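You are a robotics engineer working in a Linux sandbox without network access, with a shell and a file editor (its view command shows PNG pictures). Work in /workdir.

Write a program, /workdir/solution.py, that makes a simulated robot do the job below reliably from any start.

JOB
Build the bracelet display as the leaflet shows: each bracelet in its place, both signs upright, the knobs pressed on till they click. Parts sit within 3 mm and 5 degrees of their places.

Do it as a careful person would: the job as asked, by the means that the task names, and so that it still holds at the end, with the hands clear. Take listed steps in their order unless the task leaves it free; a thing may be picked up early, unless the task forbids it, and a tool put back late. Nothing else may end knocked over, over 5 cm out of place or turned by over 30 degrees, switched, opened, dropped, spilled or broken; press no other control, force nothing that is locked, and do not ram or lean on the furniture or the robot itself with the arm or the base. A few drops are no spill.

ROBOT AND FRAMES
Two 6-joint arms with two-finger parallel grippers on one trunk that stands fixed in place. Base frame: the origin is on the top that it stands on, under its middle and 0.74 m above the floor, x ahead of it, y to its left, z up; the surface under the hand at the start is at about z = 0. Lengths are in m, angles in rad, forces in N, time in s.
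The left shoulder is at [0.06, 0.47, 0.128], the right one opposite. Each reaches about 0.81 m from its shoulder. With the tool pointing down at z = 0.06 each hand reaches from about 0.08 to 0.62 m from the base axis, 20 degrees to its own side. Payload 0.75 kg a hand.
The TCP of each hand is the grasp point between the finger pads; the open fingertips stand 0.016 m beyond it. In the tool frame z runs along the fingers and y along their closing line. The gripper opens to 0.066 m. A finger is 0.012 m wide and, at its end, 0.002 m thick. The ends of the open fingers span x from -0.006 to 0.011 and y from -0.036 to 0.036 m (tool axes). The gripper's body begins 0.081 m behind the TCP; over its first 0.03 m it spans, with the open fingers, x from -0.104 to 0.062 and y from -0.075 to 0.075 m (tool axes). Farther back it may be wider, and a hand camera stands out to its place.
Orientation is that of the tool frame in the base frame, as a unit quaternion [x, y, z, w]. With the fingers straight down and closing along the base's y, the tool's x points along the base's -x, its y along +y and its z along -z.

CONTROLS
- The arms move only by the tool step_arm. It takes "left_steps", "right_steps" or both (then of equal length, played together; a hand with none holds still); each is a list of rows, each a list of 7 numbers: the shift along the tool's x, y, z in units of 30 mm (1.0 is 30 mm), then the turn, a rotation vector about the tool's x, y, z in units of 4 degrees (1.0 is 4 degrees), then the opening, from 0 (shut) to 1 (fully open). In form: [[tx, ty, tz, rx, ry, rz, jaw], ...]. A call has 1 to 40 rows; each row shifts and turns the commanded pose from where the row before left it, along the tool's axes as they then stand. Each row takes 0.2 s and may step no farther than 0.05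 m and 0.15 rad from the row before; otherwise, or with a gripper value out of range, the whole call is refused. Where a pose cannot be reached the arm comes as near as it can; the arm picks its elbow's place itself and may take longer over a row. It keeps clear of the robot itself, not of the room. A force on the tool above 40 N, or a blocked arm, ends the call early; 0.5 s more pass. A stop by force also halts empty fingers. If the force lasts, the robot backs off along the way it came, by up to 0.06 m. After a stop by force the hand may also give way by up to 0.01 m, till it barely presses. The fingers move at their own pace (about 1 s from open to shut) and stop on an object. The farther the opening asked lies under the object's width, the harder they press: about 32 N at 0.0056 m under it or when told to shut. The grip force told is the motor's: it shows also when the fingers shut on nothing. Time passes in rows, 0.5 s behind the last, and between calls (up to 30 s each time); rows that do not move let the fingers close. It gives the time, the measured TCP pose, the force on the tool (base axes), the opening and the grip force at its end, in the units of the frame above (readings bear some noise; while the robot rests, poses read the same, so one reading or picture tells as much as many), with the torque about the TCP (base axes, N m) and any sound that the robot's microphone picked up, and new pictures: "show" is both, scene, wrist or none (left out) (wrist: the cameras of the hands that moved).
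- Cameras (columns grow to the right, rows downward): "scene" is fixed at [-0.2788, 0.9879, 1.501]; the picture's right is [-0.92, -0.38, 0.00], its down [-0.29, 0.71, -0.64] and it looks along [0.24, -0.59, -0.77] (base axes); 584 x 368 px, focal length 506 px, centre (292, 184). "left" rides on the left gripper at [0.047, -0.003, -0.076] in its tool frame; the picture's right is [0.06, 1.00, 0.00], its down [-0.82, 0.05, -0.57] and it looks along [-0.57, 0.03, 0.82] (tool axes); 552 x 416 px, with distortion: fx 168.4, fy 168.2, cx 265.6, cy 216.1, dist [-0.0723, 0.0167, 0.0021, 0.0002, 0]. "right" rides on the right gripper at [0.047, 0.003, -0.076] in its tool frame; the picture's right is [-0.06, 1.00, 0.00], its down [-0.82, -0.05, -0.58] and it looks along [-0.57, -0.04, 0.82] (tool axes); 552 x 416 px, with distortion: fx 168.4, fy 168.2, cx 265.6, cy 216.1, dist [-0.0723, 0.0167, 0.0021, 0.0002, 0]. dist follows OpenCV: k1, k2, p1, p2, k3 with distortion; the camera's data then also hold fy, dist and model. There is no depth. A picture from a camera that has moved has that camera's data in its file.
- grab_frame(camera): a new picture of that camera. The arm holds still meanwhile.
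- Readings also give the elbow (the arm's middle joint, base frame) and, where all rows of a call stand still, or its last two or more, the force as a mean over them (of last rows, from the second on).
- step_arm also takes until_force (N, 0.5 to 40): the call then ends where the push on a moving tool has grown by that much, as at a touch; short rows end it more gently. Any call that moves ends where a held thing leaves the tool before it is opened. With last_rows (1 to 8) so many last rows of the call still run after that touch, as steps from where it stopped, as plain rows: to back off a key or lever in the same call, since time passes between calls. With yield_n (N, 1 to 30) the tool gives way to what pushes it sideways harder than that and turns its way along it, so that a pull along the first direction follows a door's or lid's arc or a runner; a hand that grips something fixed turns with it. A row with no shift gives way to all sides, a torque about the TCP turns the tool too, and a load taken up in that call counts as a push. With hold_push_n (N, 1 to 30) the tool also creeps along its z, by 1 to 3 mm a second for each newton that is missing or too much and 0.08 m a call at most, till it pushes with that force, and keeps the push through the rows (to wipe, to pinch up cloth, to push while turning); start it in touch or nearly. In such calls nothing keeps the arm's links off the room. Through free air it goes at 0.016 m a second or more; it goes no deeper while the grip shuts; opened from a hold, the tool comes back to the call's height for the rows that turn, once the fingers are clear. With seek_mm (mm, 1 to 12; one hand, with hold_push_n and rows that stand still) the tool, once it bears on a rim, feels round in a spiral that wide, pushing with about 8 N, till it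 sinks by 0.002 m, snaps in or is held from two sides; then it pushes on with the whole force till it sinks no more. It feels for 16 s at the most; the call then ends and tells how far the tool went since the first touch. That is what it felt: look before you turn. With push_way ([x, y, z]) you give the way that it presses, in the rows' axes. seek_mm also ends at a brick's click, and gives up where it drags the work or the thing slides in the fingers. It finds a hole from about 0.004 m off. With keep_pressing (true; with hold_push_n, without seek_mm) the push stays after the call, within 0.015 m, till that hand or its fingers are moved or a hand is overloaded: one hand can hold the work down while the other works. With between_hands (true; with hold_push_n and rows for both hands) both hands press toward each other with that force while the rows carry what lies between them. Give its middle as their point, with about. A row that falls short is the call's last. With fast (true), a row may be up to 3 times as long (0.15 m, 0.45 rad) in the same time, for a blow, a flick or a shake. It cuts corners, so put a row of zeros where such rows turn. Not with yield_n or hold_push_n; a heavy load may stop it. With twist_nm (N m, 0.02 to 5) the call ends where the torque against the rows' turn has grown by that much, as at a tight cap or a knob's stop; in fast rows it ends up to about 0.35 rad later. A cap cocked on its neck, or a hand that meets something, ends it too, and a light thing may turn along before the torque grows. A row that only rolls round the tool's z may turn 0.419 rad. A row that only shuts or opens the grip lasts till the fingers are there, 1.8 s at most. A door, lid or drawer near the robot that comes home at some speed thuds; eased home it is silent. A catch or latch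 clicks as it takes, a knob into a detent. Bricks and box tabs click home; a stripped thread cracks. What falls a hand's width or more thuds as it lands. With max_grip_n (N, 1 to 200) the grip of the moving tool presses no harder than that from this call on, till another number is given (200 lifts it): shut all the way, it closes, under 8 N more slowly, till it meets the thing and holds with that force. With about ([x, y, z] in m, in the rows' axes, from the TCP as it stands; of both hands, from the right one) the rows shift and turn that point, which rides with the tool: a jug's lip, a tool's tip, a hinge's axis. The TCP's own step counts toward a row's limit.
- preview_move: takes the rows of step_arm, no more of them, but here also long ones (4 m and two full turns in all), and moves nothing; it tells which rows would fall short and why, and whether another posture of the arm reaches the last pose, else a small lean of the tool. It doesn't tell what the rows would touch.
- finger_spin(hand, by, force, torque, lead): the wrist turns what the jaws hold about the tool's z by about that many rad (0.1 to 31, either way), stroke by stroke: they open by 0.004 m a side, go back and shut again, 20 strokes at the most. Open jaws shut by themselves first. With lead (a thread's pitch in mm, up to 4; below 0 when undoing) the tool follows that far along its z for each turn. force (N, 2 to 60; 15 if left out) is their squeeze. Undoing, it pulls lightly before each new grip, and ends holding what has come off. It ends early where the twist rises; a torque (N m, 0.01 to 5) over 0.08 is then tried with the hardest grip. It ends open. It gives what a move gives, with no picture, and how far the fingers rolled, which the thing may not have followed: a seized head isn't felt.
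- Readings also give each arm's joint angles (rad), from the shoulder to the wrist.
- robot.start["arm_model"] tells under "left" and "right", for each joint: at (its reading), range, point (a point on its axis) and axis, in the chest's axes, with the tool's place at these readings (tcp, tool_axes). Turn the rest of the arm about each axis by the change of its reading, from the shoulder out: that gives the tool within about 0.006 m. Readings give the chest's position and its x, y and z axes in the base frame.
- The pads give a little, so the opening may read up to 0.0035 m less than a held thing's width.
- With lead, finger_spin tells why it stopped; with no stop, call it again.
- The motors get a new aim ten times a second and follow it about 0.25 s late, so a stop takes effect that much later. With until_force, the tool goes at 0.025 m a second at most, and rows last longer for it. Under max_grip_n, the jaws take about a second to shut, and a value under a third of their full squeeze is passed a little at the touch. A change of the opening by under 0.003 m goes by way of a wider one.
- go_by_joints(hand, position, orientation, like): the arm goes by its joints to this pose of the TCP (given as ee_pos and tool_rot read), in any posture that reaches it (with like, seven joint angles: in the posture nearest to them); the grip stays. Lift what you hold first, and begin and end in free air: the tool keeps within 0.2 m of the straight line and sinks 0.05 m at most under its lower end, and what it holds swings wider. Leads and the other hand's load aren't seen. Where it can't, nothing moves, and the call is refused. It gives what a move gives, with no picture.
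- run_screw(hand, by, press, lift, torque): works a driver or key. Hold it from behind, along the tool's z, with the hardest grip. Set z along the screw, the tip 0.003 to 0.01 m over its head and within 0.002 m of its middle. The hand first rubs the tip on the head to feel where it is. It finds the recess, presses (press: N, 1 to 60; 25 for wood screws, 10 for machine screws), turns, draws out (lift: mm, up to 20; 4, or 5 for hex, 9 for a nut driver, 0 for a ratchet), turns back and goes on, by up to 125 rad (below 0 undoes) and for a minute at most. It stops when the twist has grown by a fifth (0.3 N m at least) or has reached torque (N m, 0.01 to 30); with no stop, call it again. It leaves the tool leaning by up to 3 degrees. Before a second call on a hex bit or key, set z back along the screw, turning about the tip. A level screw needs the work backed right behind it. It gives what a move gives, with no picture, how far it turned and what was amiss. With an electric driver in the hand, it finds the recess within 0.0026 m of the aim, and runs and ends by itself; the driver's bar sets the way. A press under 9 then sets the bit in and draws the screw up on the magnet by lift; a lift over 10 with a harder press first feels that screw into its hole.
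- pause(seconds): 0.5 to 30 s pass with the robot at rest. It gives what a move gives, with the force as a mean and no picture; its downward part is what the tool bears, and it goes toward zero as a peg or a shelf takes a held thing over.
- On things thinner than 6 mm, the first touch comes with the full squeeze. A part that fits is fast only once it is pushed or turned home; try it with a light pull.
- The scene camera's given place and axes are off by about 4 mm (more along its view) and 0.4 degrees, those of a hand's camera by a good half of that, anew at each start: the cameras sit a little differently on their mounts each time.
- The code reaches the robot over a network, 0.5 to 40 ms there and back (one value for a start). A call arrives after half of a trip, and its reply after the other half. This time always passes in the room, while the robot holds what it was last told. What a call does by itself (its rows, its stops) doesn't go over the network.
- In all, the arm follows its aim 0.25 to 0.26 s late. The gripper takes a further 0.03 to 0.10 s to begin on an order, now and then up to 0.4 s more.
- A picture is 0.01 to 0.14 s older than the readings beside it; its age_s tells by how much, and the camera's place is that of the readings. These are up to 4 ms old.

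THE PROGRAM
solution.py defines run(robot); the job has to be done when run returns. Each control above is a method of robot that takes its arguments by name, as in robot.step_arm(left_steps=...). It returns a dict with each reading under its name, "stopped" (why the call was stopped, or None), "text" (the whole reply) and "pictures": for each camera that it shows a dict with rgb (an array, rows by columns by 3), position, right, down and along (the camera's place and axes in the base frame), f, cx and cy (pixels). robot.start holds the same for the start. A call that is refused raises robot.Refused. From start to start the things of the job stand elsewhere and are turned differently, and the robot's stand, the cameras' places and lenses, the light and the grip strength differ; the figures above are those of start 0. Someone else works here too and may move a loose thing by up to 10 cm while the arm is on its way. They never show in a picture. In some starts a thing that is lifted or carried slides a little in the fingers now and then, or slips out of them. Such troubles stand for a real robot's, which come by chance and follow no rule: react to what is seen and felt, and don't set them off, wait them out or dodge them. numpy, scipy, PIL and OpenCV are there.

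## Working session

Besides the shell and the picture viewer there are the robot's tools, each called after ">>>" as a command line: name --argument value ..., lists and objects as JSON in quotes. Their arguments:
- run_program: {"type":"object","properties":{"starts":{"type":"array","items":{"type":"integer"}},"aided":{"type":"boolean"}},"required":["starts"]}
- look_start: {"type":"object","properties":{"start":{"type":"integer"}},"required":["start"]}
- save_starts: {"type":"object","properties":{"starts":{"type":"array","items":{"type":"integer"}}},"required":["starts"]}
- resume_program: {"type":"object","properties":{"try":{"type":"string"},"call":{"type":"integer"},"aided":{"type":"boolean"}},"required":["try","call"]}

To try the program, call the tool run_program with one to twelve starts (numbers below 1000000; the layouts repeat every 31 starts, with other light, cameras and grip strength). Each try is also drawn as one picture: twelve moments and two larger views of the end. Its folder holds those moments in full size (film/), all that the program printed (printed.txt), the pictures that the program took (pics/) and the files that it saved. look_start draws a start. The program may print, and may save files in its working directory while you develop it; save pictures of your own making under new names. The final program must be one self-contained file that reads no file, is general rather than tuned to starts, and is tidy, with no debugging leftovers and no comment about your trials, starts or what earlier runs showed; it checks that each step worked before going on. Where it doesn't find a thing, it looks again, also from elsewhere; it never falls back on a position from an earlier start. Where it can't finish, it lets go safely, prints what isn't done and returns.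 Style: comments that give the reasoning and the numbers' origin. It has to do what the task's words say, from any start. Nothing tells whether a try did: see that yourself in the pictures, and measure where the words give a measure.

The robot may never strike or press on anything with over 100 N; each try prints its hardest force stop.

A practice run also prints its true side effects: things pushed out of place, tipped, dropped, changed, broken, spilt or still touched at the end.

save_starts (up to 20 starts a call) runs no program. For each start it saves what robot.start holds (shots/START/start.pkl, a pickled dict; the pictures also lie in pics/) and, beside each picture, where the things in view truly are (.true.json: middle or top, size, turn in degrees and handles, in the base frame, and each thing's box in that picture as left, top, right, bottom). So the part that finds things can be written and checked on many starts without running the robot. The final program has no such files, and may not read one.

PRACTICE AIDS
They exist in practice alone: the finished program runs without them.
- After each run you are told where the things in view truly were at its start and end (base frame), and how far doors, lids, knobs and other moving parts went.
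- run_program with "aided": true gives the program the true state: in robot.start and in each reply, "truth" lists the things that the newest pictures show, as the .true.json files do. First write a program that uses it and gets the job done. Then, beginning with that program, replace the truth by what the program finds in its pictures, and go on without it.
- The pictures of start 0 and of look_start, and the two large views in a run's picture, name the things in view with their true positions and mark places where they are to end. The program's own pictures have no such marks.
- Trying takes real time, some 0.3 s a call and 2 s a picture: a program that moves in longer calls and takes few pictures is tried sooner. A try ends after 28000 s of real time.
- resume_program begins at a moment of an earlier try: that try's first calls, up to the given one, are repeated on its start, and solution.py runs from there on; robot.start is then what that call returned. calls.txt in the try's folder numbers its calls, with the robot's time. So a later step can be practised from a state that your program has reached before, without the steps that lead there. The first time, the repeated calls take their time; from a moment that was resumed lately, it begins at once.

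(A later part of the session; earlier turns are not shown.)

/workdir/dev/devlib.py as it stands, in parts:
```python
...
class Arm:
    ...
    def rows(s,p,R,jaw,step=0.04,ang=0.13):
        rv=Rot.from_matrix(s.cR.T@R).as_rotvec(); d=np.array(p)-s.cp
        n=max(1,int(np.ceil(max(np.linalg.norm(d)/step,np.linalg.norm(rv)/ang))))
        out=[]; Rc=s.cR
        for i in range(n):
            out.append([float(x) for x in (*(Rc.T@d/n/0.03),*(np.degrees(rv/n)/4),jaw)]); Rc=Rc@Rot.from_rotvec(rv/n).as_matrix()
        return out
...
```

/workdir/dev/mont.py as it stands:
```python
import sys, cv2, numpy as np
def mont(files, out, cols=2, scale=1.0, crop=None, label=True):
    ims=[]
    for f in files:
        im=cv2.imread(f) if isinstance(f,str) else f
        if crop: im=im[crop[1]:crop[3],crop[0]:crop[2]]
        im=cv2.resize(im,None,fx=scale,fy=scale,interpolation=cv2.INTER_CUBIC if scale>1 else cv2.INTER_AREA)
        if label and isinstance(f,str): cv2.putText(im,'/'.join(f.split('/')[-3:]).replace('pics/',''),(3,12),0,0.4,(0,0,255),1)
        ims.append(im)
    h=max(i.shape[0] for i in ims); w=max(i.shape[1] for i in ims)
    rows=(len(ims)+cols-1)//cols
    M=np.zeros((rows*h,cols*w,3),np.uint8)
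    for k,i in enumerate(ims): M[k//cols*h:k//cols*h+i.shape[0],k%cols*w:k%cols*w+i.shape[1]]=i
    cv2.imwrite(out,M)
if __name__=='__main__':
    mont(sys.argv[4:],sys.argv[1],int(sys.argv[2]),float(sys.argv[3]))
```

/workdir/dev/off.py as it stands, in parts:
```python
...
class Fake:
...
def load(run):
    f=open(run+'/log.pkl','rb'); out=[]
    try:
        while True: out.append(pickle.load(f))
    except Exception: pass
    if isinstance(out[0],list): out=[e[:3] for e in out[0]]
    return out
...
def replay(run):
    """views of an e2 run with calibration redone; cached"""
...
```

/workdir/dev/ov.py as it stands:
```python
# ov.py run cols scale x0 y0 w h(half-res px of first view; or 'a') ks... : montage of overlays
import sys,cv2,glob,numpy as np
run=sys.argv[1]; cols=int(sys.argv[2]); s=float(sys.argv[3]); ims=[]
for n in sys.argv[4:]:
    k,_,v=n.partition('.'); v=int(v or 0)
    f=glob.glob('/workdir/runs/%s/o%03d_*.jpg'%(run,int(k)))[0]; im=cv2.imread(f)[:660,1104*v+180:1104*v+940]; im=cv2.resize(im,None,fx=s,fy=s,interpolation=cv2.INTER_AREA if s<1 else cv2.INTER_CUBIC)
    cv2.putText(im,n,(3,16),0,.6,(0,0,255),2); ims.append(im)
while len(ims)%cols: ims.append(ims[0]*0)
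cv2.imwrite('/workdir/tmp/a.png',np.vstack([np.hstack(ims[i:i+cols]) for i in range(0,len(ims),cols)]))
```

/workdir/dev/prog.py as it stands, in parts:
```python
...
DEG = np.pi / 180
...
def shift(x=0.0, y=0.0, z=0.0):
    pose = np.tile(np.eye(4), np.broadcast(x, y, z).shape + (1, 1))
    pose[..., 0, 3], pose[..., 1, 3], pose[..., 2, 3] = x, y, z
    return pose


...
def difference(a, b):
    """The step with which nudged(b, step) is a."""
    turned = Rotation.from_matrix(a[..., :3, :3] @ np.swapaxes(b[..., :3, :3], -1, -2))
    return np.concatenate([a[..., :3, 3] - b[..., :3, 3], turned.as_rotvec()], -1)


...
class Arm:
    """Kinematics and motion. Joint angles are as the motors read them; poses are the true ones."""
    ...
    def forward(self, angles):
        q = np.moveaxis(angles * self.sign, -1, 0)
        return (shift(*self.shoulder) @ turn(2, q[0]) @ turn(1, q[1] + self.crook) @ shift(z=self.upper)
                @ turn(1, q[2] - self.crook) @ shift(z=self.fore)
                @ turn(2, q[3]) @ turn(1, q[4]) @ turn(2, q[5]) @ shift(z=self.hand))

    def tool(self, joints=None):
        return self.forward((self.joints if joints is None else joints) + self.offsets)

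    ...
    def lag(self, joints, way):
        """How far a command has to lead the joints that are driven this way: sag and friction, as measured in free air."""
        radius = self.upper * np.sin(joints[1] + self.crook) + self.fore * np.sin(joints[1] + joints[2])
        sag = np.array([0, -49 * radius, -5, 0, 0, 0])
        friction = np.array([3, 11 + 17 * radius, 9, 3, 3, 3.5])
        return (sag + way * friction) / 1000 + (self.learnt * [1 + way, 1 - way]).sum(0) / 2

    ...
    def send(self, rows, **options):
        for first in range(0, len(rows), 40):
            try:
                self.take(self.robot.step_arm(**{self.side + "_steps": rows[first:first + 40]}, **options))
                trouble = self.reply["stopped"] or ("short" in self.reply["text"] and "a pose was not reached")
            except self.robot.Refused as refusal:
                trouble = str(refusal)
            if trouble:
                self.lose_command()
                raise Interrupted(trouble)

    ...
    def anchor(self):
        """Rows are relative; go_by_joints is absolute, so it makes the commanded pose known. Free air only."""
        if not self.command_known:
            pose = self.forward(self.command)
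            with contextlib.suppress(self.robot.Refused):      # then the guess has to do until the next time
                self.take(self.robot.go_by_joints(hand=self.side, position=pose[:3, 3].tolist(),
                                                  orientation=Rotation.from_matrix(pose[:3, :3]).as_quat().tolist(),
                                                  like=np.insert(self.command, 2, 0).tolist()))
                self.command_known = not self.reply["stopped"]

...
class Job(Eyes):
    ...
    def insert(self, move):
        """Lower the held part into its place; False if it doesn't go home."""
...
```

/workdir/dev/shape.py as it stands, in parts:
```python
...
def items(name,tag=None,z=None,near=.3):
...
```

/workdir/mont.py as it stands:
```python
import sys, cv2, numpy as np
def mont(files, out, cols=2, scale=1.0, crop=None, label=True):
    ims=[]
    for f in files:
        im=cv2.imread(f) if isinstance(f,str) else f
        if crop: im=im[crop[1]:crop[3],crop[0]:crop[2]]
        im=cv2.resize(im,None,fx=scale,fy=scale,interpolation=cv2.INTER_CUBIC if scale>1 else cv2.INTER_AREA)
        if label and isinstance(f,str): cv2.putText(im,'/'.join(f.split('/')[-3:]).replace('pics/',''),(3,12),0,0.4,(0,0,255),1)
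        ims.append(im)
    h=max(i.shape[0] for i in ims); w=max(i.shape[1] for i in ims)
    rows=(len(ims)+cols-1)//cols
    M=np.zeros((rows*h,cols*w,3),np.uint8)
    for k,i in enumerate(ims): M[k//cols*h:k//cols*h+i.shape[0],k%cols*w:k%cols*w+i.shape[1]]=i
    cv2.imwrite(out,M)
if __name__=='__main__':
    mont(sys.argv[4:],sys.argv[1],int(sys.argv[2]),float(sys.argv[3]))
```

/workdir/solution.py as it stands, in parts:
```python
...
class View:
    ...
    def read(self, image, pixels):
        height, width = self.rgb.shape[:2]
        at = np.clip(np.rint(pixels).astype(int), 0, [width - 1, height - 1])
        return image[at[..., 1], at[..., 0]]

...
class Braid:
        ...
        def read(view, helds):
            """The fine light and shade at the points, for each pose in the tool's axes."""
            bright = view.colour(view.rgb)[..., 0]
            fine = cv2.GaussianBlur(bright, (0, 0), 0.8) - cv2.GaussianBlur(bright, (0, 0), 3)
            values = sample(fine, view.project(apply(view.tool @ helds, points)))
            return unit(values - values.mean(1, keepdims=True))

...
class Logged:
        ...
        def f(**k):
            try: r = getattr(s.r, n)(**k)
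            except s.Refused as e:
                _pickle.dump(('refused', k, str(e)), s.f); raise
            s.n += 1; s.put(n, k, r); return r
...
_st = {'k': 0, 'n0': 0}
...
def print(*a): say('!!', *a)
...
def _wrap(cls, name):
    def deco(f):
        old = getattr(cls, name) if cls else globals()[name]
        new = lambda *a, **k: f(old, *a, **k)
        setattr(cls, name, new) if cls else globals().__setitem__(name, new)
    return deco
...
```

```bash
cd /workdir && grep -n "find base" -B6 -A6 runs/039_start7/out.txt | cut -c1-120 | head -40;  grep -A32 -m1 "^top" runs/039_start7/out.txt | cut -c1-120
```

```text
140- settle [0.8 -0.1 2.2]
141- last#98 0.86 [0.1 0.3 0.7][0.0 0.0 -0.1]
142- held#99 0.77 w12.1 [-0.6 0.1 -1.0][-0.2 -0.6 -0.1]
143- held#100 0.80  [0.0 -0.2 -1.3][0.1 -0.1 0.2]
144- held#101 0.71  [-0.2 -0.3 -3.2][-0.2 2.9 -0.5] T[0.9 0.5 -4.8]y-0t1
145- base#102 1.00 [0.0 0.0 -0.4]
146:!! find base [397.3 -86.9 0.4]
147- held#103 0.77  [-0.0 -0.1 -0.8][-0.1 0.6 -0.3] T[23.6 -12.8 -5.6]y-1t3
148- base#104 0.75 [0.0 0.0 0.4]
149- settle [0.5 0.8 3.5]
150- feel 21 15 9 6
151- release [-3.1 0.5 -1.7]
152- base#105 0.72 [0.4 -1.6 0.2]
top c555 r g0 y180 l12 $1.9 
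 look#97 0.89 [-0.1 -2.1 3.0][-3.3 -0.2 1.3] T[0.2 0.8 1.8]y-1t33
 settle [0.8 -0.1 2.2]
 last#98 0.86 [0.1 0.3 0.7][0.0 0.0 -0.1]
 held#99 0.77 w12.1 [-0.6 0.1 -1.0][-0.2 -0.6 -0.1]
 held#100 0.80  [0.0 -0.2 -1.3][0.1 -0.1 0.2]
 held#101 0.71  [-0.2 -0.3 -3.2][-0.2 2.9 -0.5] T[0.9 0.5 -4.8]y-0t1
 base#102 1.00 [0.0 0.0 -0.4]
!! find base [397.3 -86.9 0.4]
 held#103 0.77  [-0.0 -0.1 -0.8][-0.1 0.6 -0.3] T[23.6 -12.8 -5.6]y-1t3
 base#104 0.75 [0.0 0.0 0.4]
 settle [0.5 0.8 3.5]
 feel 21 15 9 6
 release [-3.1 0.5 -1.7]
 base#105 0.72 [0.4 -1.6 0.2]
 look#106 0.27 [-0.7 -0.0 -0.1][-0.0 -0.0 0.9] T[118.9 -41.4 -99.6]y6
!! top bar: it isn't where it was
!! find top bar [292.1 -52.8 0.4] T[209.4 -70.9 0.4]y-1
top c611 r g0 y180 l0 $0.5 
 look#107 0.89 [0.1 -1.6 -0.4][0.1 -8.7 -0.5] T[210.7 -69.3 0.7]y-1
 last#108 0.93 [0.3 0.0 0.3][-0.2 0.0 0.1]
 held#109 0.93 w12.3 [-0.1 -0.6 -0.4][0.6 -0.7 -0.1]
 held#110 0.96  [0.1 0.0 -0.3][0.4 -0.0 -0.1]
 held#111 0.79  [-0.1 -0.1 0.1][0.2 -0.1 -0.0] T[21.0 -8.4 -0.3]y-1t1
 base#112 0.95 [-0.6 0.7 -0.2]
 feel 15 6
 release [-2.5 -2.7 -3.4]
 base#113 0.87/0.87 [0.1 0.2 -0.4]
 look#114 0.21 [-1.0 -0.8 0.2][0.0 -0.0 -0.3] T[119.3 -34.3 -99.6]y0
!! top bar: it isn't where it was
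!! find top bar [359.4 -58.6 13.3] T[143.2 -60.4 -12.9]y-0
top c654 r g0 y180 l-12 $8.9 
 look#115 0.69 [-2.0 -1.1 -2.7][5.6 7.7 -0.4] T[143.9 -58.4 -10.1]y0
```

```bash
cd /workdir && python3 dev/ov.py 039_start7 2 0.8 101 102 104 105; cat dev/replay.py; grep -A45 -m1 "^white" runs/039_start10/out.txt | cut -c1-110 | grep -v base#
```

```text
# python3 dev/replay.py rundir : runs the current solution.py against the logged replies, in tmp/replay
import sys,os,pickle,runpy,cv2,shutil
run=os.path.abspath(sys.argv[1]); f=open(run+'/log.pkl','rb')
class End(BaseException): pass
class R:
    class Refused(Exception): pass
    def __init__(s): s.start=s.next('start')
    def next(s,name):
        while True:
            try: e=pickle.load(f)
            except EOFError: raise End()
            if e[0]=='note': continue
            if e[0]=='refused': raise s.Refused(e[2])
            if e[0]!=name: print('diverged',e[0],name); raise End()
            r=e[2]; r['pictures']={c:dict(p,rgb=cv2.imdecode(p['rgb'],1)) for c,p in r['pictures'].items()}; return r
    def __getattr__(s,n): return lambda **k: s.next(n)
shutil.rmtree('/workdir/tmp/replay',True); os.makedirs('/workdir/tmp/replay'); os.chdir('/workdir/tmp/replay')
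try: runpy.run_path('/workdir/solution.py')['run'](R())
except End: pass
white c390 l g0 y45 l24 $1.1 
 look#65 1.00 [0.2 1.4 0.0][0.0 0.0 2.1] T[1.0 -2.1 -0.1]y0
 last#66 0.97 [-0.8 0.3 0.0][0.0 0.0 0.0]
 held#67  w60.9 [0.0 0.0 0.0][0.0 0.0 0.0]
 held#68 0.78  [0.0 0.0 0.5][0.0 0.0 0.0]
 held#69 0.82  [0.0 0.0 0.0][0.0 0.0 0.0] T[1.6 -2.3 -0.4]y1t1
 held#71 0.89  [-0.6 0.0 0.0][-0.0 -1.5 -0.0] T[0.6 -2.4 -0.1]y0
 release [0.0 -0.1 7.1]
 look#73 1.00 [-0.3 -1.2 0.0][0.0 0.0 0.0] T[0.8 -1.2 0.2]y1
CHECKPOINT 7 call 422 t 492.3 cpu 24
grey c422 r g0 y135 l24 $1.1 
 look#74 1.00 [0.2 0.5 0.0][0.0 0.0 0.3] T[1.8 -0.0 -1.2]y1
 last#75 1.00 [-0.9 -1.9 0.0][0.0 0.0 -4.0]
 held#76  w61.0 [0.0 0.0 0.0][0.0 0.0 0.0]
 held#77 0.92  [0.0 0.0 0.0][0.0 0.0 0.0]
 held#78 0.94  [0.0 0.0 0.0][0.0 0.0 0.0] T[0.3 0.2 -0.1]y1t1
 held#80 0.81  [0.0 0.0 -0.5][0.0 0.0 0.0] T[0.8 1.4 -0.1]y1t1
 release [0.1 -0.0 6.3]
 look#82 1.00 [-0.9 0.9 0.0][0.0 0.0 0.0] T[0.1 -1.0 0.8]y1
CHECKPOINT 8 call 462 t 538.0 cpu 25
top c462 r g0 y0 l-12 $0.8 
 look#83 0.91 [-0.5 1.2 0.6][-0.1 0.7 0.0] T[1.4 -3.8 1.6]y0
 last#84 0.89 [-0.1 0.2 0.1][-0.0 -0.0 0.0]
!! top bar: it isn't in the fingers
!! find top bar [161.4 -100.1 1.9] T[1.4 -4.4 0.5]y0
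top c496 r g0 y180 l-12 $0.8 
 look#85 0.92 [-0.5 -0.3 -0.5][0.4 -1.7 0.0] T[2.2 -4.0 1.0]y0
 last#86 0.94 [-0.0 -0.0 -0.1][-0.0 -0.0 -0.1]
 held#87 0.89 w11.5 [-2.5 -0.2 1.0][0.1 -0.3 0.1]
 held#88 0.95  [0.3 0.0 0.4][0.0 -0.4 0.0]
 held#89 0.85  [0.1 -0.0 0.2][0.1 -0.2 0.0] T[1.0 -0.0 0.6]y1
 feel 17 11 4
 release [0.1 0.2 2.5]
 look#92 0.82 [-0.4 -0.1 0.3][0.0 -0.1 0.1] T[0.7 -0.5 0.3]y1
CHECKPOINT 9 call 535 t 612.1 cpu 28
brass c535 l g0 y45 l-24 $0.3 
 look#93 1.00 [-0.0 0.1 0.1][-0.0 0.0 0.2] T[-1.9 -2.0 1.6]
 last#94 0.95 [-0.0 -0.0 -0.0][0.0 0.0 -0.0]
 held#95  w21.0 [-0.4 0.1 -0.2][-0.0 0.0 0.0]
 held#96   [0.0 -0.0 -0.0][-0.0 -0.0 -0.0]
```

View /workdir/tmp/a.png

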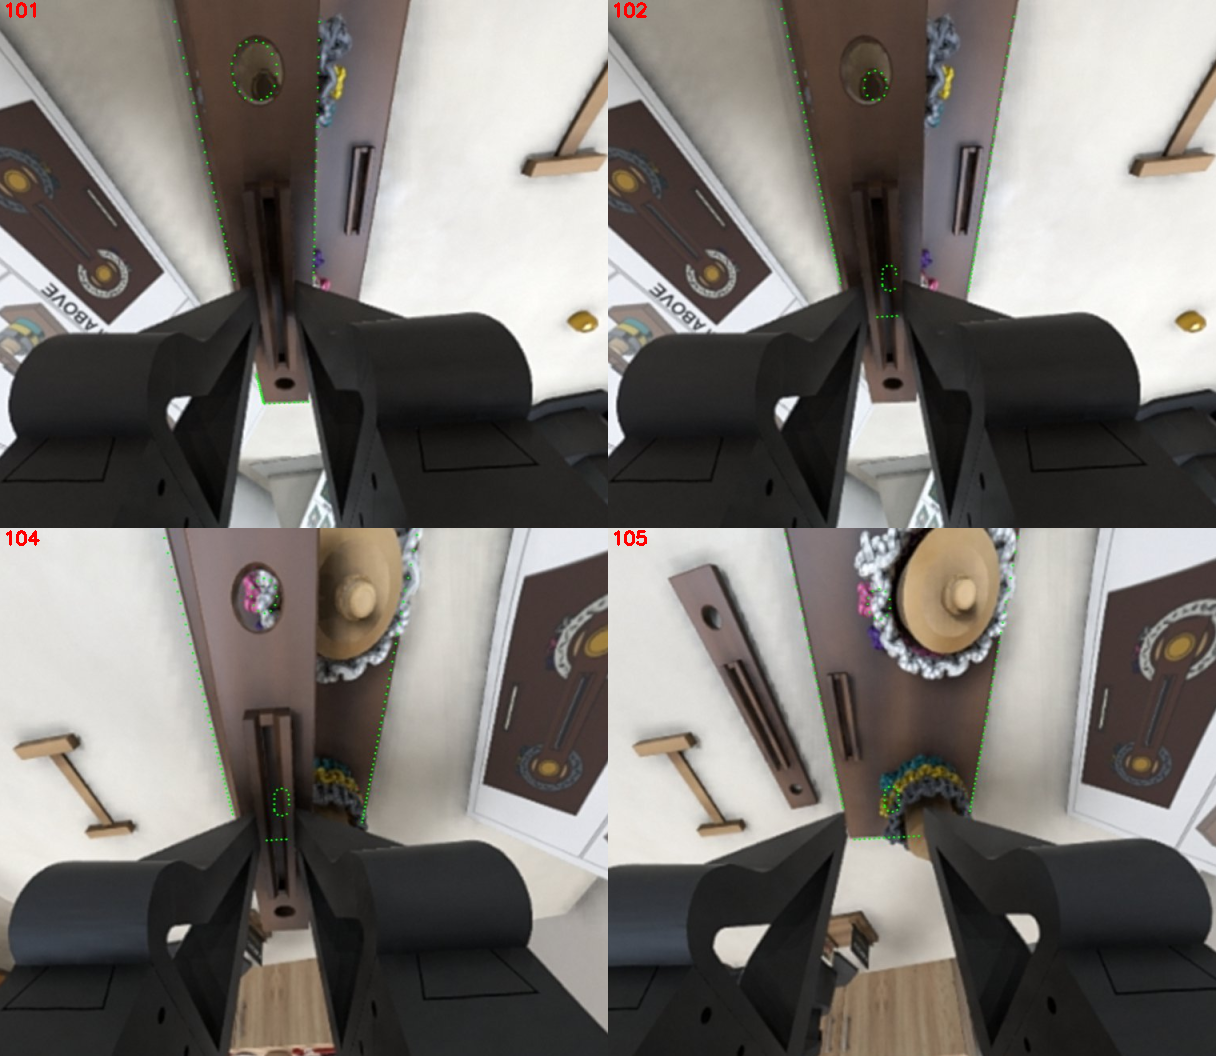

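```bash
cd /workdir && cp solution.py tmp/sol039.py && cat > tmp/patch1.py <<'E'

_L=[]
@_wrap(Arm,'follow')
def _(old,arm,path,**k):
    j0=arm.joints.copy(); old(arm,path,**k)
    import inspect
    _L.append((arm.side,_st['rb'].n,[f.function for f in inspect.stack()[1:6] if f.function in('settle','travel','feel_down','lower','take','release','slide','rise')][:1],len(path),j0,np.array(path[-1]),arm.command.copy(),arm.joints.copy(),arm.way.copy(),arm.learnt.copy(),np.array(arm.reply[arm.side+'_contact_force']),arm.part is not None))
    _pickle.dump(_L,open('L.pkl','wb')) if len(_L)%20==0 else 0
E
cat > dev/replay2.py <<'E'
# python3 dev/replay2.py rundir solution outdir
import sys,re
s=open('/workdir/dev/replay.py').read().replace('/workdir/tmp/replay','/workdir/tmp/'+sys.argv[3]).replace('/workdir/solution.py',sys.argv[2])
exec(s)
E
cat tmp/sol039.py tmp/patch1.py > tmp/sol039p.py
for s in 151 27 10 12; do python3 dev/replay2.py runs/039_start$s /workdir/tmp/sol039p.py rp$s > /dev/null 2>&1 & done; wait; ls tmp/rp151/L.pkl tmp/rp27/L.pkl
python3 - <<'E'
import pickle,numpy as np
np.set_printoptions(linewidth=200,suppress=True,precision=0)
L=[l for l in pickle.load(open('/workdir/tmp/rp151/L.pkl','rb')) if l[0]=='right']
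last=None
for l in L:
    if l[2]==['travel'] and l[1]>(last or 0)+35 or 735<l[1]<790 and l[2]!=['feel_down']:
        last=l[1]; print(l[1],l[2][0][:4],'learnt+',(l[9][0][:3]*1e3).round(),'-',(l[9][1][:3]*1e3).round(),'way',l[8][:3],'want',((l[5]-l[4])[:3]*1e3).round(),'err',((l[5]-l[7])[:3]*1e3).round(),'cmd-q',((l[6]-l[7])[:3]*1e3).round(),l[10])
E
```

```text
tmp/rp151/L.pkl
tmp/rp27/L.pkl
47 trav learnt+ [0. 0. 0.] - [0. 0. 0.] way [ 1.  1. -1.] want [592. 512. -92.] err [ 0. -5.  9.] cmd-q [ 3. -5. -5.] [-7. -7. -3.]
125 trav learnt+ [-1. -5.  3.] - [0. 0. 2.] way [1. 1. 1.] want [1219.  395.   67.] err [-4. 10. -7.] cmd-q [-2.  6. -0.] [0. 0. 6.]
162 trav learnt+ [-3. -1.  1.] - [-3.  0.  2.] way [ 1. -1. -1.] want [469.  -0.  -6.] err [ 0. -2. 12.] cmd-q [  0. -45.   0.] [ 3.  6. -4.]
225 trav learnt+ [-7. -1.  5.] - [-4. -2.  7.] way [-1.  1.  1.] want [-520.  296. -510.] err [ 0. -2. -7.] cmd-q [-7. -7.  2.] [2. 2. 5.]
344 trav learnt+ [-7. -1.  5.] - [-4. -2.  7.] way [ 1.  1. -1.] want [ 280.  646. -218.] err [ 2.  5. -7.] cmd-q [ -2.   3. -14.] [-8. -5. -1.]
381 trav learnt+ [-8. -1.  5.] - [-4.  2.  2.] way [1. 1. 1.] want [437.  -1.   7.] err [ 2. -7.  9.] cmd-q [ -2. -13.  18.] [1. 1. 4.]
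506 trav learnt+ [-7. -2.  2.] - [-4. -0.  9.] way [ 1.  1. -1.] want [ 611.  980. -742.] err [-1.  2. -3.] cmd-q [-4. -5. -7.] [-10.  -9.  -2.]
555 trav learnt+ [-7. -3. 13.] - [ -3. -11.  11.] way [-1. -1.  1.] want [-282.  -79.  135.] err [ 1. -3.  8.] cmd-q [ -5. -59.  25.] [12. 16.  4.]
607 trav learnt+ [-7. -3. 13.] - [ -3. -11.  11.] way [ 1.  1. -1.] want [1389.  758. -201.] err [1. 5. 0.] cmd-q [-4. -0. -3.] [-0. -9.  0.]
644 trav learnt+ [-3. -7. 15.] - [ -3. -13.  15.] way [-1.  1.  1.] want [-224. -164.  615.] err [  1.  10. -21.] cmd-q [-5. -1. -2.] [-4. -2.  2.]
720 trav learnt+ [-3. -1.  3.] - [ -4. -13.   7.] way [ 1. -1.  1.] want [ 908. -498.  651.] err [-30.  19.   2.] cmd-q [-30.  -9.   9.] [4. 3. 5.]
738 lowe learnt+ [-3.  6.  2.] - [ -8. -13.   8.] way [-0. -1. -1.] want [   0. -125.  -59.] err [-3. 20.  2.] cmd-q [ -8. -21.  -5.] [ 1. -1. -8.]
740 trav learnt+ [-3.  6.  2.] - [ -8. -13.   8.] way [1. 1. 1.] want [  750.   566. -1045.] err [ -1. -17.  12.] cmd-q [ -1. -14.  18.] [1. 2. 4.]
742 sett learnt+ [-4. -2.  8.] - [ -8. -13.   8.] way [1. 1. 1.] want [ 4. -0. 44.] err [-2.  0. 12.] cmd-q [-3. -6. 24.] [ 0.  7. 15.]
743 sett learnt+ [-5. -2. 14.] - [ -8. -13.   8.] way [-1.  1.  1.] want [-2.  0. 12.] err [-2.  5.  4.] cmd-q [-13.  -1.  22.] [ 0. 10. 17.]
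744 sett learnt+ [-5.  1. 15.] - [ -9. -13.   8.] way [-1.  1.  1.] want [-2.  5.  4.] err [-2.  7.  2.] cmd-q [-14.   3.  21.] [ 0.  1. 12.]
745 sett learnt+ [-5.  4. 15.] - [-10. -13.   8.] way [-1.  1.  1.] want [-2.  7.  2.] err [-2.  7.  2.] cmd-q [-15.   7.  21.] [ 0. 10. 18.]
766 rele learnt+ [-3.  6.  2.] - [ -8. -13.   8.] way [-1. -1. -1.] want [  -0.  -24. -113.] err [ 6.  2. 10.] cmd-q [ -4. -54.   4.] [ 0.  2. -6.]
768 trav learnt+ [-3.  6.  2.] - [ -8. -13.   8.] way [ 1. -1.  1.] want [25. -6.  8.] err [-1. -2. 20.] cmd-q [ -1. -57.  26.] [ 4. 10.  0.]
770 trav learnt+ [-3.  6.  2.] - [ -8. -13.   8.] way [-1.  1. -1.] want [-255.  210. -444.] err [  3. -27.  39.] cmd-q [ -8. -27.  33.] [ -7. -11.  -4.]
772 trav learnt+ [-3.  6.  2.] - [ -8. -13.   8.] way [-1. -1.  1.] want [-3. -8.  9.] err [ 3. -6. 28.] cmd-q [ -8. -64.  34.] [-3. -2. -6.]
773 sett learnt+ [-3.  6. 15.] - [ -6. -15.   8.] way [ 1. -1.  1.] want [  3. -23. 118.] err [-3.  0.  8.] cmd-q [ -3. -60.  27.] [13. 19.  5.]
774 sett learnt+ [-4.  6. 15.] - [ -6. -15.   8.] way [-1. -1.  1.] want [-3.  0.  8.] err [-1.  3.  2.] cmd-q [-10. -57.  21.] [12. 19.  6.]
775 sett learnt+ [-4.  6. 15.] - [ -7. -13.   8.] way [-1.  1.  1.] want [-1.  3.  2.] err [  4. -16.   2.] cmd-q [ -6. -15.  21.] [ -6. -11.  -2.]
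776 sett learnt+ [-4. -2. 15.] - [ -5. -13.   8.] way [ 1. -1.  1.] want [  4. -16.   2.] err [  1. -16.  19.] cmd-q [ -0. -75.  38.] [ 1.  1. -5.]
777 sett learnt+ [-4. -2. 15.] - [ -5. -15.   8.] way [ 1. -1.  1.] want [  1. -16.  19.] err [ -2. -12.  24.] cmd-q [ -3. -73.  43.] [ 7. 10.  0.]
778 sett learnt+ [-5. -2. 15.] - [ -5. -15.   8.] way [ 0. -0.  0.] want [0. 0. 0.] err [ 0.  2. 23.] cmd-q [ -5. -32.  29.] [ -8. -14.  -7.]
779 sett learnt+ [-5. -2. 15.] - [ -5. -15.   8.] way [-1. -1.  1.] want [ -2. -10.  47.] err [ -1. -10.  28.] cmd-q [ -9. -70.  47.] [11. 20.  5.]
780 sett learnt+ [-5. -2. 15.] - [ -5. -15.   8.] way [-1. -1.  1.] want [ -1. -10.  28.] err [-1. -5. 18.] cmd-q [ -9. -66.  37.] [12. 20.  6.]
781 sett learnt+ [-5. -2. 15.] - [ -6. -15.   8.] way [-1. -1.  1.] want [-1. -5. 18.] err [-1. -5. 18.] cmd-q [-10. -65.  37.] [12. 19.  6.]
782 sett learnt+ [-5. -2. 15.] - [ -6. -15.   8.] way [-1. -1.  1.] want [-1. -5. 18.] err [-1. -5. 18.] cmd-q [-10. -65.  37.] [10. 15.  3.]
784 take learnt+ [-3.  6.  2.] - [ -8. -13.   8.] way [-1. -1.  1.] want [ -7. -12. 121.] err [ 1. -2. 25.] cmd-q [ -9. -60.  31.] [12. 19.  3.]
786 rise learnt+ [-3.  6.  2.] - [ -8. -13.   8.] way [-1.  1. -1.] want [   0.   16. -129.] err [  4. -26.  33.] cmd-q [ -6. -25.  27.] [-12. -17.  -7.]
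788 trav learnt+ [-3.  6.  2.] - [ -8. -13.   8.] way [ 1. -1.  1.] want [ 266. -267.  519.] err [-0.  1. 18.] cmd-q [ -0. -53.  24.] [ 6. 16.  4.]
824 trav learnt+ [-4. -7. 15.] - [ -6. -15.   8.] way [-1. -1.  1.] want [-25.  -1.  54.] err [ 4. -0. 13.] cmd-q [ -5. -58.  32.] [ 7. 16.  4.]
860 trav learnt+ [-4. -7. 15.] - [ -6. -15.   8.] way [-1. -1.  1.] want [ -534. -1023.  1250.] err [-13.  10.  -2.] cmd-q [-22. -36.  17.] [9. 4. 5.]
897 trav learnt+ [-4. -7. 15.] - [ -6. -15.   8.] way [-1.  1. -1.] want [-399.  708. -654.] err [-6. -3. 16.] cmd-q [-15. -11.  10.] [-10.  -3.  -4.]
939 trav learnt+ [-4. -7. 15.] - [ -6. -15.   8.] way [ 1. -1.  1.] want [ 889. -494.  643.] err [-69.  10.  -4.] cmd-q [-71. -21.  15.] [5. 3. 5.]
980 trav learnt+ [-4. -7. 15.] - [ -6. -15.   8.] way [ 1.  1. -1.] want [ 738.  711. -976.] err [-2. -8. 19.] cmd-q [ -3. -19.  13.] [ -4. -12.  -2.]
```

```bash
cd /workdir && cat > dev/t97.py <<'E'
from off import *
np.set_printoptions(linewidth=200,suppress=True,precision=0)
for d in sys.argv[1:]:
    L=[l for l in pickle.load(open('/workdir/tmp/rp%s/L.pkl'%d,'rb')) if l[0]=='right']
    a=Arm(Fake(load('/workdir/runs/039_start%s'%d)[0][2]),'right'); rows=[]
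    for l in L:
        if l[2]!=['travel']: continue
        res=(l[6]-l[7])-a.lag(l[7],l[8])
        if (np.abs(l[5]-l[4])[:3]>.03).all():
            # as a tool offset
            rows.append(np.r_[l[1],res*1e3,a.tool(l[7])[:3,3]*1e3,l[7][1:3]*100,l[8][:3]])
    print(d); print(np.array(rows)[::2 if d=='151' else 3])
E
python3 dev/t97.py 151 27; python3 - <<'E'
import sys; sys.path.insert(0,'/workdir/dev')
from off import *
import re,collections
log=load('/workdir/runs/039_start151'); n=0; C=collections.Counter()
for e in log:
    if e[0] in('step_arm','go_by_joints'):
        t=e[2]['text']; C[e[0]+re.sub(r'[-\d.]+','#',t.split('\n')[0])[:150]]+=1
for k,v in C.items(): print(v,k)
E
```

```text
151
[[   4.    2.    2.   -9.   -2.    4.    0.  339. -291.  238.   -9.  164.   -1.   -1.    1.]
 [   8.    0.   -3.    1.    0.   -6.    3.  472. -288.  242.   17.  132.   -1.    1.   -1.]
 [  12.    2.   -0.    4.   -6.   -2.    1.  169.  -89.  162.   -6.  205.   -1.    1.   -1.]
 [  18.    2.   -3.    7.   -5.   -5.    3.  360.  -12.  174.   54.   98.    1.    1.   -1.]
 [  22.   -0.   -3.    7.   -1.   -0.   -1.  294.  -49.  157.   37.  136.    1.    1.   -1.]
 [  47.    0.   -5.    9.    1.   -1.   -3.  249. -243.  166.   -2.  186.    1.    1.   -1.]
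 [  62.   -1.   -6.    0.   -1.   -5.   -1.  327.  -86.  130.   27.  160.    1.    1.    1.]
 [  78.   -1.    9.   -6.    1.    0.   -3.  260. -442.  259.  -54.  197.   -1.   -1.    1.]
 [ 143.   -3.   -1.   -4.    0.   -5.   -7.  329.  -88.  158.   21.  158.   -1.    1.    1.]
 [ 164.   -1.   -4.   10.   -9.  -12.    4.  302.  -89.  158.   14.  175.    1.   -1.    1.]
 [ 197.   -3.   -7.   11.  -10.  -15.    5.  303.  -89.  158.   14.  175.    1.   -1.    1.]
 [ 229.  -19.    5.    6.    2.  -15.  -20.  260. -442.  261.  -54.  196.   -1.   -1.    1.]
 [ 368.   -8.   -3.    8.   -1.  -11.   -9.  337.  -81.  160.   39.  126.    1.    1.    1.]
 [ 388.   -6.    2.   -3.    1.   -8.   -7.  345. -101.  159.   36.  130.   -1.   -1.    1.]
 [ 414.  -16.   13.    0.    3.   -8.  -13.  260. -440.  262.  -54.  196.   -1.   -1.    1.]
 [ 511.   -4.    7.   -0.    4.  -11.   -4.  536. -309.  146.   49.  114.   -1.    1.    1.]
 [ 536.   -3.  -13.   12.   -1.  -10.   -6.  343.   39.  157.   68.   84.   -1.    1.    1.]
 [ 559.   -8.    7.    3.    0.  -10.   -9.  258. -442.  260.  -55.  197.   -1.   -1.    1.]
 [ 609.   -1.   -5.   15.    0.  -15.   -5.  128.  -21.   64.   39.  159.   -1.    1.   -1.]
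 [ 639.   -3.   -6.   12.    3.  -18.   -2.  277.  -25.  202.   48.   98.    1.   -1.    1.]
 [ 644.   -2.    2.   -6.    9.   -6.  -12.  430.  -74.   90.   42.  151.   -1.    1.    1.]
 [ 662.   -4.   -2.    3.    5.  -10.   -7.  333.  -97.  160.   14.  169.    1.    1.    1.]
 [ 720.  -33.    6.    5.    8.  -19.  -35.  156. -380.  147. -107.  261.    1.   -1.    1.]
 [ 740.   -4.  -10.   14.    2.  -15.    4.  324.  -22.  164.   43.  131.    1.    1.    1.]
 [ 788.   -3.  -12.   20.   -7.  -19.    8.  327.  -22.  208.   39.  125.    1.   -1.    1.]
 [ 792.   -6.  -35.   74.    1.  -42.  -13.  348.  -20.  188.   79.   47.   -1.    1.   -1.]
 [ 804.   -4.  -11.   26.   -2.  -20.   -1.  332.  -21.  185.   50.  102.   -1.    1.   -1.]
 [ 843.   -5.  -11.   15.   -7.  -14.   11.  323.  -24.  205.   39.  126.    1.   -1.    1.]
 [ 848.   -5.  -16.   24.   -5.  -20.    8.  323.  -23.  205.   39.  125.    1.   -1.    1.]
 [ 853.   -5.   -8.    8.  -11.   -7.    9.  301.  -26.  131.   46.  156.    1.    1.    1.]
 [ 860.  -19.   -5.   13.    3.  -13.  -20.  337. -349.  243.  -22.  176.   -1.   -1.    1.]
 [ 864.  -14.   -3.   13.   13.  -18.   -9.  470. -349.  246.    7.  145.   -1.    1.   -1.]
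 [ 873.  -36.   -7.   12.    9.  -12.  -37.  158. -379.  144. -106.  262.    1.   -1.    1.]
 [ 881.   -6.  -18.   33.   -4.  -22.   10.  322.  -21.  203.   39.  126.    1.    1.   -1.]
 [ 888.   -8.  -15.   19.    4.  -16.   -6.  390.  -27.  104.   74.   84.   -1.   -1.    1.]
 [ 895.  -32.   10.    3.    1.   -3.  -33.  153. -352.  239.  -64.  211.    1.   -1.    1.]
 [ 899.  -27.    7.    5.    9.   -6.  -30.  259. -440.  261.  -55.  197.   -1.   -1.    1.]
 [ 908.  -19.    4.   11.   -4.  -11.  -20.  174. -374.   83.  -14.  237.   -1.    1.   -1.]
 [ 916.   -6.  -17.   31.   -0.  -15.  -12.  334.  -19.  193.   62.   76.   -1.    1.   -1.]
 [ 926.  -24.    5.    2.    6.  -12.  -23.  334. -349.  243.  -23.  177.   -1.   -1.    1.]
 [ 930.  -12.   -7.   21.    9.  -24.   -8.  471. -349.  246.    7.  144.   -1.    1.   -1.]
 [ 939.  -74.   -5.   11.   25.  -25.  -78.  156. -379.  144. -106.  262.    1.   -1.    1.]
 [ 947.   -7.  -17.   27.   -6.  -19.    5.  322.  -21.  202.   39.  126.    1.    1.   -1.]
 [ 954.   -6.  -25.   39.    3.  -30.  -10.  392.  -25.  105.   76.   81.   -1.   -1.    1.]
 [ 961.  -28.   -8.   12.    0.    0.  -34.  156. -349.  239.  -62.  210.    1.   -1.    1.]
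 [ 965.  -30.   14.   -2.    7.   -7.  -35.  257. -439.  260.  -56.  198.   -1.   -1.    1.]
 [ 974.  -22.   10.    3.  -10.   -4.  -26.  173. -373.   82.  -15.  238.   -1.    1.   -1.]
 [ 982.   -5.  -20.   38.    2.  -20.   -9.  334.  -20.  194.   63.   75.   -1.    1.   -1.]]
27
[[   4.   -1.    3.   -5.   -1.    0.   -2.  339. -290.  239.   -9.  164.   -1.   -1.    1.]
 [  10.   -2.   -3.    6.   -1.   -2.   -1.  375.  -54.  168.   44.  117.    1.    1.   -1.]
 [  18.    2.   -1.    1.   -2.   -2.    1.  359.  -11.  172.   55.   97.    1.    1.   -1.]
 [  24.    4.    7.   -7.   -2.    4.    1.  264. -447.  261.  -53.  195.   -1.   -1.    1.]
 [  64.   -1.    0.   -7.   -3.    4.   -1.  325.  -84.  128.   28.  159.    1.    1.    1.]
 [  79.    1.    1.    2.    0.   -2.   -1.  264. -442.  262.  -52.  195.   -1.   -1.    1.]
 [ 156.   -1.    0.   -0.    7.    1.   -0.  386.  -94.  165.   43.  123.   -1.    1.   -1.]
 [ 193.   -6.   -3.    5.    2.    0.    0.  265. -442.  263.  -52.  194.   -1.   -1.    1.]
 [ 265.    4.   -3.    9.   -1.   -5.    2.  383.  -87.  167.   43.  121.   -1.    1.   -1.]
 [ 392.    2.   -5.    5.  -10.   -7.   16.  490. -339.   62.   22.  193.    1.    1.    1.]
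 [ 423.    2.    2.   -2.    0.   -3.   -1.   83.  -65.   94.   20.  176.    1.   -1.    1.]
 [ 436.    9.    5.   -2.   -4.   -6.   13.   54. -165.   96.  -12.  217.    1.   -1.    1.]
 [ 445.    7.    5.   -9.   -7.    1.   11.    0. -145.   63.   -3.  227.    1.    1.    1.]
 [ 452.   10.    2.    2.  -10.  -11.   14.   62.  -91.   64.   15.  196.   -1.    1.   -1.]
 [ 489.    5.   -1.    0.   -2.    3.    9.  276.  -20.  200.   49.   97.    1.    1.   -1.]
 [ 496.    6.   -4.    6.   -8.   -6.   11.  333.  -28.  177.   42.  117.   -1.    1.   -1.]
 [ 537.    5.   -4.    7.   -4.   -8.    6.  337.  -29.  171.   42.  119.   -1.    1.   -1.]
 [ 568.    3.   -2.    4.   -1.    0.    4.  264. -442.  262.  -53.  195.   -1.   -1.    1.]
 [ 630.    4.    2.  -10.   -5.    0.    0.  319.  -23.  168.   42.  128.    1.    1.    1.]
 [ 680.    4.    4.  -15.   -3.    7.    4.  351.  -52.  166.   37.  135.    1.    1.    1.]
 [ 687.    4.    8.  -21.   -0.    6.    6.  399.  -29.  113.   63.  103.   -1.    1.    1.]
 [ 715.   23.   25.   -7.   -9.    7.   31.  153. -387.  158. -119.  269.    1.   -1.    1.]
 [ 765.    6.    0.  -10.   -2.   -2.    9.  342.  -34.  203.   34.  127.   -1.   -1.    1.]]
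2 go_by_jointst: #
768 step_armt: #
```

```bash
cd /workdir && cat > dev/t98.py <<'E'
from off import *
np.set_printoptions(linewidth=200,suppress=True,precision=1)
d=sys.argv[1]; log=[e for e in load('/workdir/runs/039_start'+d) if e[0]!='note']
L={l[1]:l for l in pickle.load(open('/workdir/tmp/rp%s/L.pkl'%d,'rb')) if l[0]=='right'}
a=Arm(Fake(log[0][2]),'right'); P={}; nrows=0
for n,e in enumerate(log):
    if e[0]=='go_by_joints' and e[1]['hand']=='right':
        p=shift(*e[1]['position']); p[:3,:3]=Rotation.from_quat(e[1]['orientation']).as_matrix(); P={k:p.copy() for k in(9,4,3,2)}
    if e[0]=='step_arm' and 'right_steps' in e[1] and P:
        for k in P:
            for r in np.round(e[1]['right_steps'],k):
                s=shift(*r[:3]*.03); s[:3,:3]=Rotation.from_rotvec(r[3:6]*4*DEG).as_matrix(); P[k]=P[k]@s
        nrows+=len(e[1]['right_steps'])
        if n in L and L[n][2]==['travel'] and n%4==0:
            l=L[n]; need=a.forward(l[7]+a.lag(l[7],l[8]))
            print(n,nrows,'obs',difference(need,P[9])*1e3,*[difference(P[k],P[9])*1e3 for k in(3,2)])
E
python3 dev/t98.py 151 | head -30
```

```text
4 4 obs [-0.7 -0.8 -2.1  0.   4.1 -1.8] [ 0. -0. -0. -0. -0.  0.] [-0.1  0.2 -0.   0.1  0.1 -0.6]
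8 22 obs [-0.4 -0.4 -1.2 -4.1  6.5  2.8] [ 0. -0. -0. -0. -0. -0.] [ 0.4 -0.6  0.7 -0.7  0.2 -2. ]
12 60 obs [ 0.3 -0.   0.4  0.8  4.8 -5.4] [ 0.  -0.1 -0.  -0.1 -0.   0. ] [ 0.8 -0.2  1.1  0.4 -1.1 -3.9]
16 88 obs [-0.2  0.6  0.4  0.2 -4.5 -4.3] [ 0.  -0.  -0.  -0.1  0.  -0.1] [-0.  -0.6  1.4 -1.3 -1.  -4.2]
20 124 obs [-0.9  0.6 -0.5 -2.9  3.9  2.4] [ 0.1  0.   0.1 -0.1  0.2 -0.1] [ 0.1 -0.5  2.1 -3.  -2.1 -3.6]
24 167 obs [ 0.8  1.4  0.7  5.1 -2.4 -4. ] [ 0.1 -0.1  0.1 -0.1  0.1 -0. ] [-0.8 -0.7  2.2 -0.  -3.3 -3.9]
76 276 obs [1.1 1.2 0.5 2.8 7.2 1.2] [-0.  -0.2  0.2 -0.3  0.   0.2] [-0.5 -1.1  3.1 -2.2 -2.5 -2.5]
160 419 obs [ 0.3 -1.4 -1.6 -3.   1.4  1.2] [ 0.2  0.1 -0.1 -0.9  0.3  0.2] [ -3.   -3.1   7.2   1.8 -11.9  -2.5]
164 437 obs [-0.9  0.4  0.4 -3.9  7.3 -5.3] [ 0.3  0.  -0.1 -1.   0.3  0. ] [ -2.9  -2.3   6.3   2.4 -12.   -2.2]
188 512 obs [-0.5 -0.1 -2.2 -7.   8.5  0. ] [ 0.1  0.1 -0.1 -1.3  0.2 -0.2] [ 0.4 -1.8  5.3  7.5 -7.4 -0.1]
344 653 obs [-2.5  1.8  1.5  2.7  4.8 -0.4] [ 0.1  0.1  0.1 -1.1  0.5  0. ] [ 1.4 -1.8  2.6  6.1 -9.9 -2.5]
368 699 obs [-3.5  2.   0.7 -4.6  5.7 -0.8] [ 0.3  0.2 -0.1 -1.1  0.3 -0.2] [  1.4  -2.2   4.    7.2 -10.3  -0.7]
384 751 obs [ -2.3   1.2  -2.4 -12.2   1.9  -0.9] [ 0.3  0.2 -0.2 -1.   0.2 -0.1] [  0.8  -1.9   5.7   9.5 -12.8  -2.9]
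388 769 obs [-3.5 -0.2  0.  -7.4  5.3 -0.7] [ 0.3  0.2 -0.1 -0.9  0.2 -0.2] [  0.7  -1.4   5.3  10.1 -13.9  -2.9]
412 834 obs [-2.3  1.1  0.1 -6.9  3.4  3.3] [ 0.4  0.3 -0.3 -1.2 -0.1 -0.3] [ -0.2  -3.4   7.1  12.6 -12.4  -4.5]
508 869 obs [-2.1  2.4  2.3 -3.8  4.2 -0.6] [ 0.4  0.3 -0.2 -1.1  0.  -0.3] [ -0.2  -2.7   7.8  12.5 -12.1  -4.7]
536 949 obs [-1.3  1.1 -3.9 -7.2  6.2 -5.9] [ 0.5  0.3 -0.2 -1.2 -0.1 -0.2] [-0.7 -2.4  9.6 12.  -8.8 -1.4]
644 1110 obs [-2.2 -1.8 -1.6 -9.8  5.8 -4.3] [ 0.5 -0.1 -0.2 -0.8  0.2  0.1] [ 1.5 -0.2  9.3 11.4 -7.6  2.6]
648 1116 obs [-1.1  0.6  1.  -4.1 -1.   0. ] [ 0.5 -0.1 -0.2 -0.8  0.1  0.1] [ 1.6  0.3  9.4 11.2 -6.9  2.8]
672 1173 obs [-1.3  2.4  2.4 -4.1  0.3 -0.6] [ 0.4  0.   0.1 -0.9  0.1 -0. ] [ 1.7 -3.3  3.8 10.7 -6.4  4.2]
720 1187 obs [-2.9  0.   1.9  1.6  3.2 -3.5] [ 0.5 -0.1  0.1 -1.   0.2 -0.3] [ 2.1 -2.2  3.3 10.2 -5.6  5.5]
724 1200 obs [ 0.6  1.2  3.3 -6.8 -5.  -8.3] [ 0.4 -0.2  0.2 -1.   0.2 -0.3] [ 2.5 -1.5  3.5 10.2 -5.5  5.3]
740 1247 obs [ -1.    1.2  -0.6 -11.6  -0.3  -1.3] [ 0.5 -0.1 -0.4 -0.9  0.3 -0.3] [-0.  -0.6  8.1  8.7 -8.   8.1]
768 1352 obs [ -1.9   1.7  -1.1 -15.3   8.3  -0.5] [ 0.5 -0.  -0.3 -0.9 -0.2  0.1] [  2.9  -0.1   5.8  12.8 -16.3   8.8]
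772 1380 obs [ -1.3   1.5  -1.1 -12.9   5.5  -3.8] [ 0.6 -0.1 -0.3 -0.9 -0.2  0. ] [  3.2   0.5   6.5  12.1 -16.9   8.2]
788 1427 obs [-1.8  1.6 -0.4 -9.4  8.3 -2.8] [ 0.6 -0.  -0.4 -0.8 -0.4  0.2] [  3.4   0.7   6.5  12.8 -16.3   5.7]
792 1443 obs [-0.9  2.9  2.3 -5.4  0.1 -1.1] [ 0.6 -0.  -0.4 -0.6 -0.4  0.3] [  4.8   0.9   7.5  13.9 -16.8   4.6]
804 1494 obs [-1.4  2.3  2.2 -2.4  4.4 -1.3] [ 0.6 -0.  -0.4 -0.7 -0.4  0.4] [  5.    0.3   7.6  13.7 -16.1   3.8]
824 1523 obs [ -0.4   1.8   0.5 -10.2   5.8   0.2] [ 0.6 -0.  -0.3 -0.7 -0.5  0.4] [  4.1   0.2   6.6  13.5 -16.5   2.6]
848 1642 obs [ -2.1   3.   -1.1 -11.5   6.3  -0.3] [ 0.5 -0.1 -0.3 -0.9 -0.5  0.3] [  5.2   1.2   6.6  15.1 -15.7   3.7]
```

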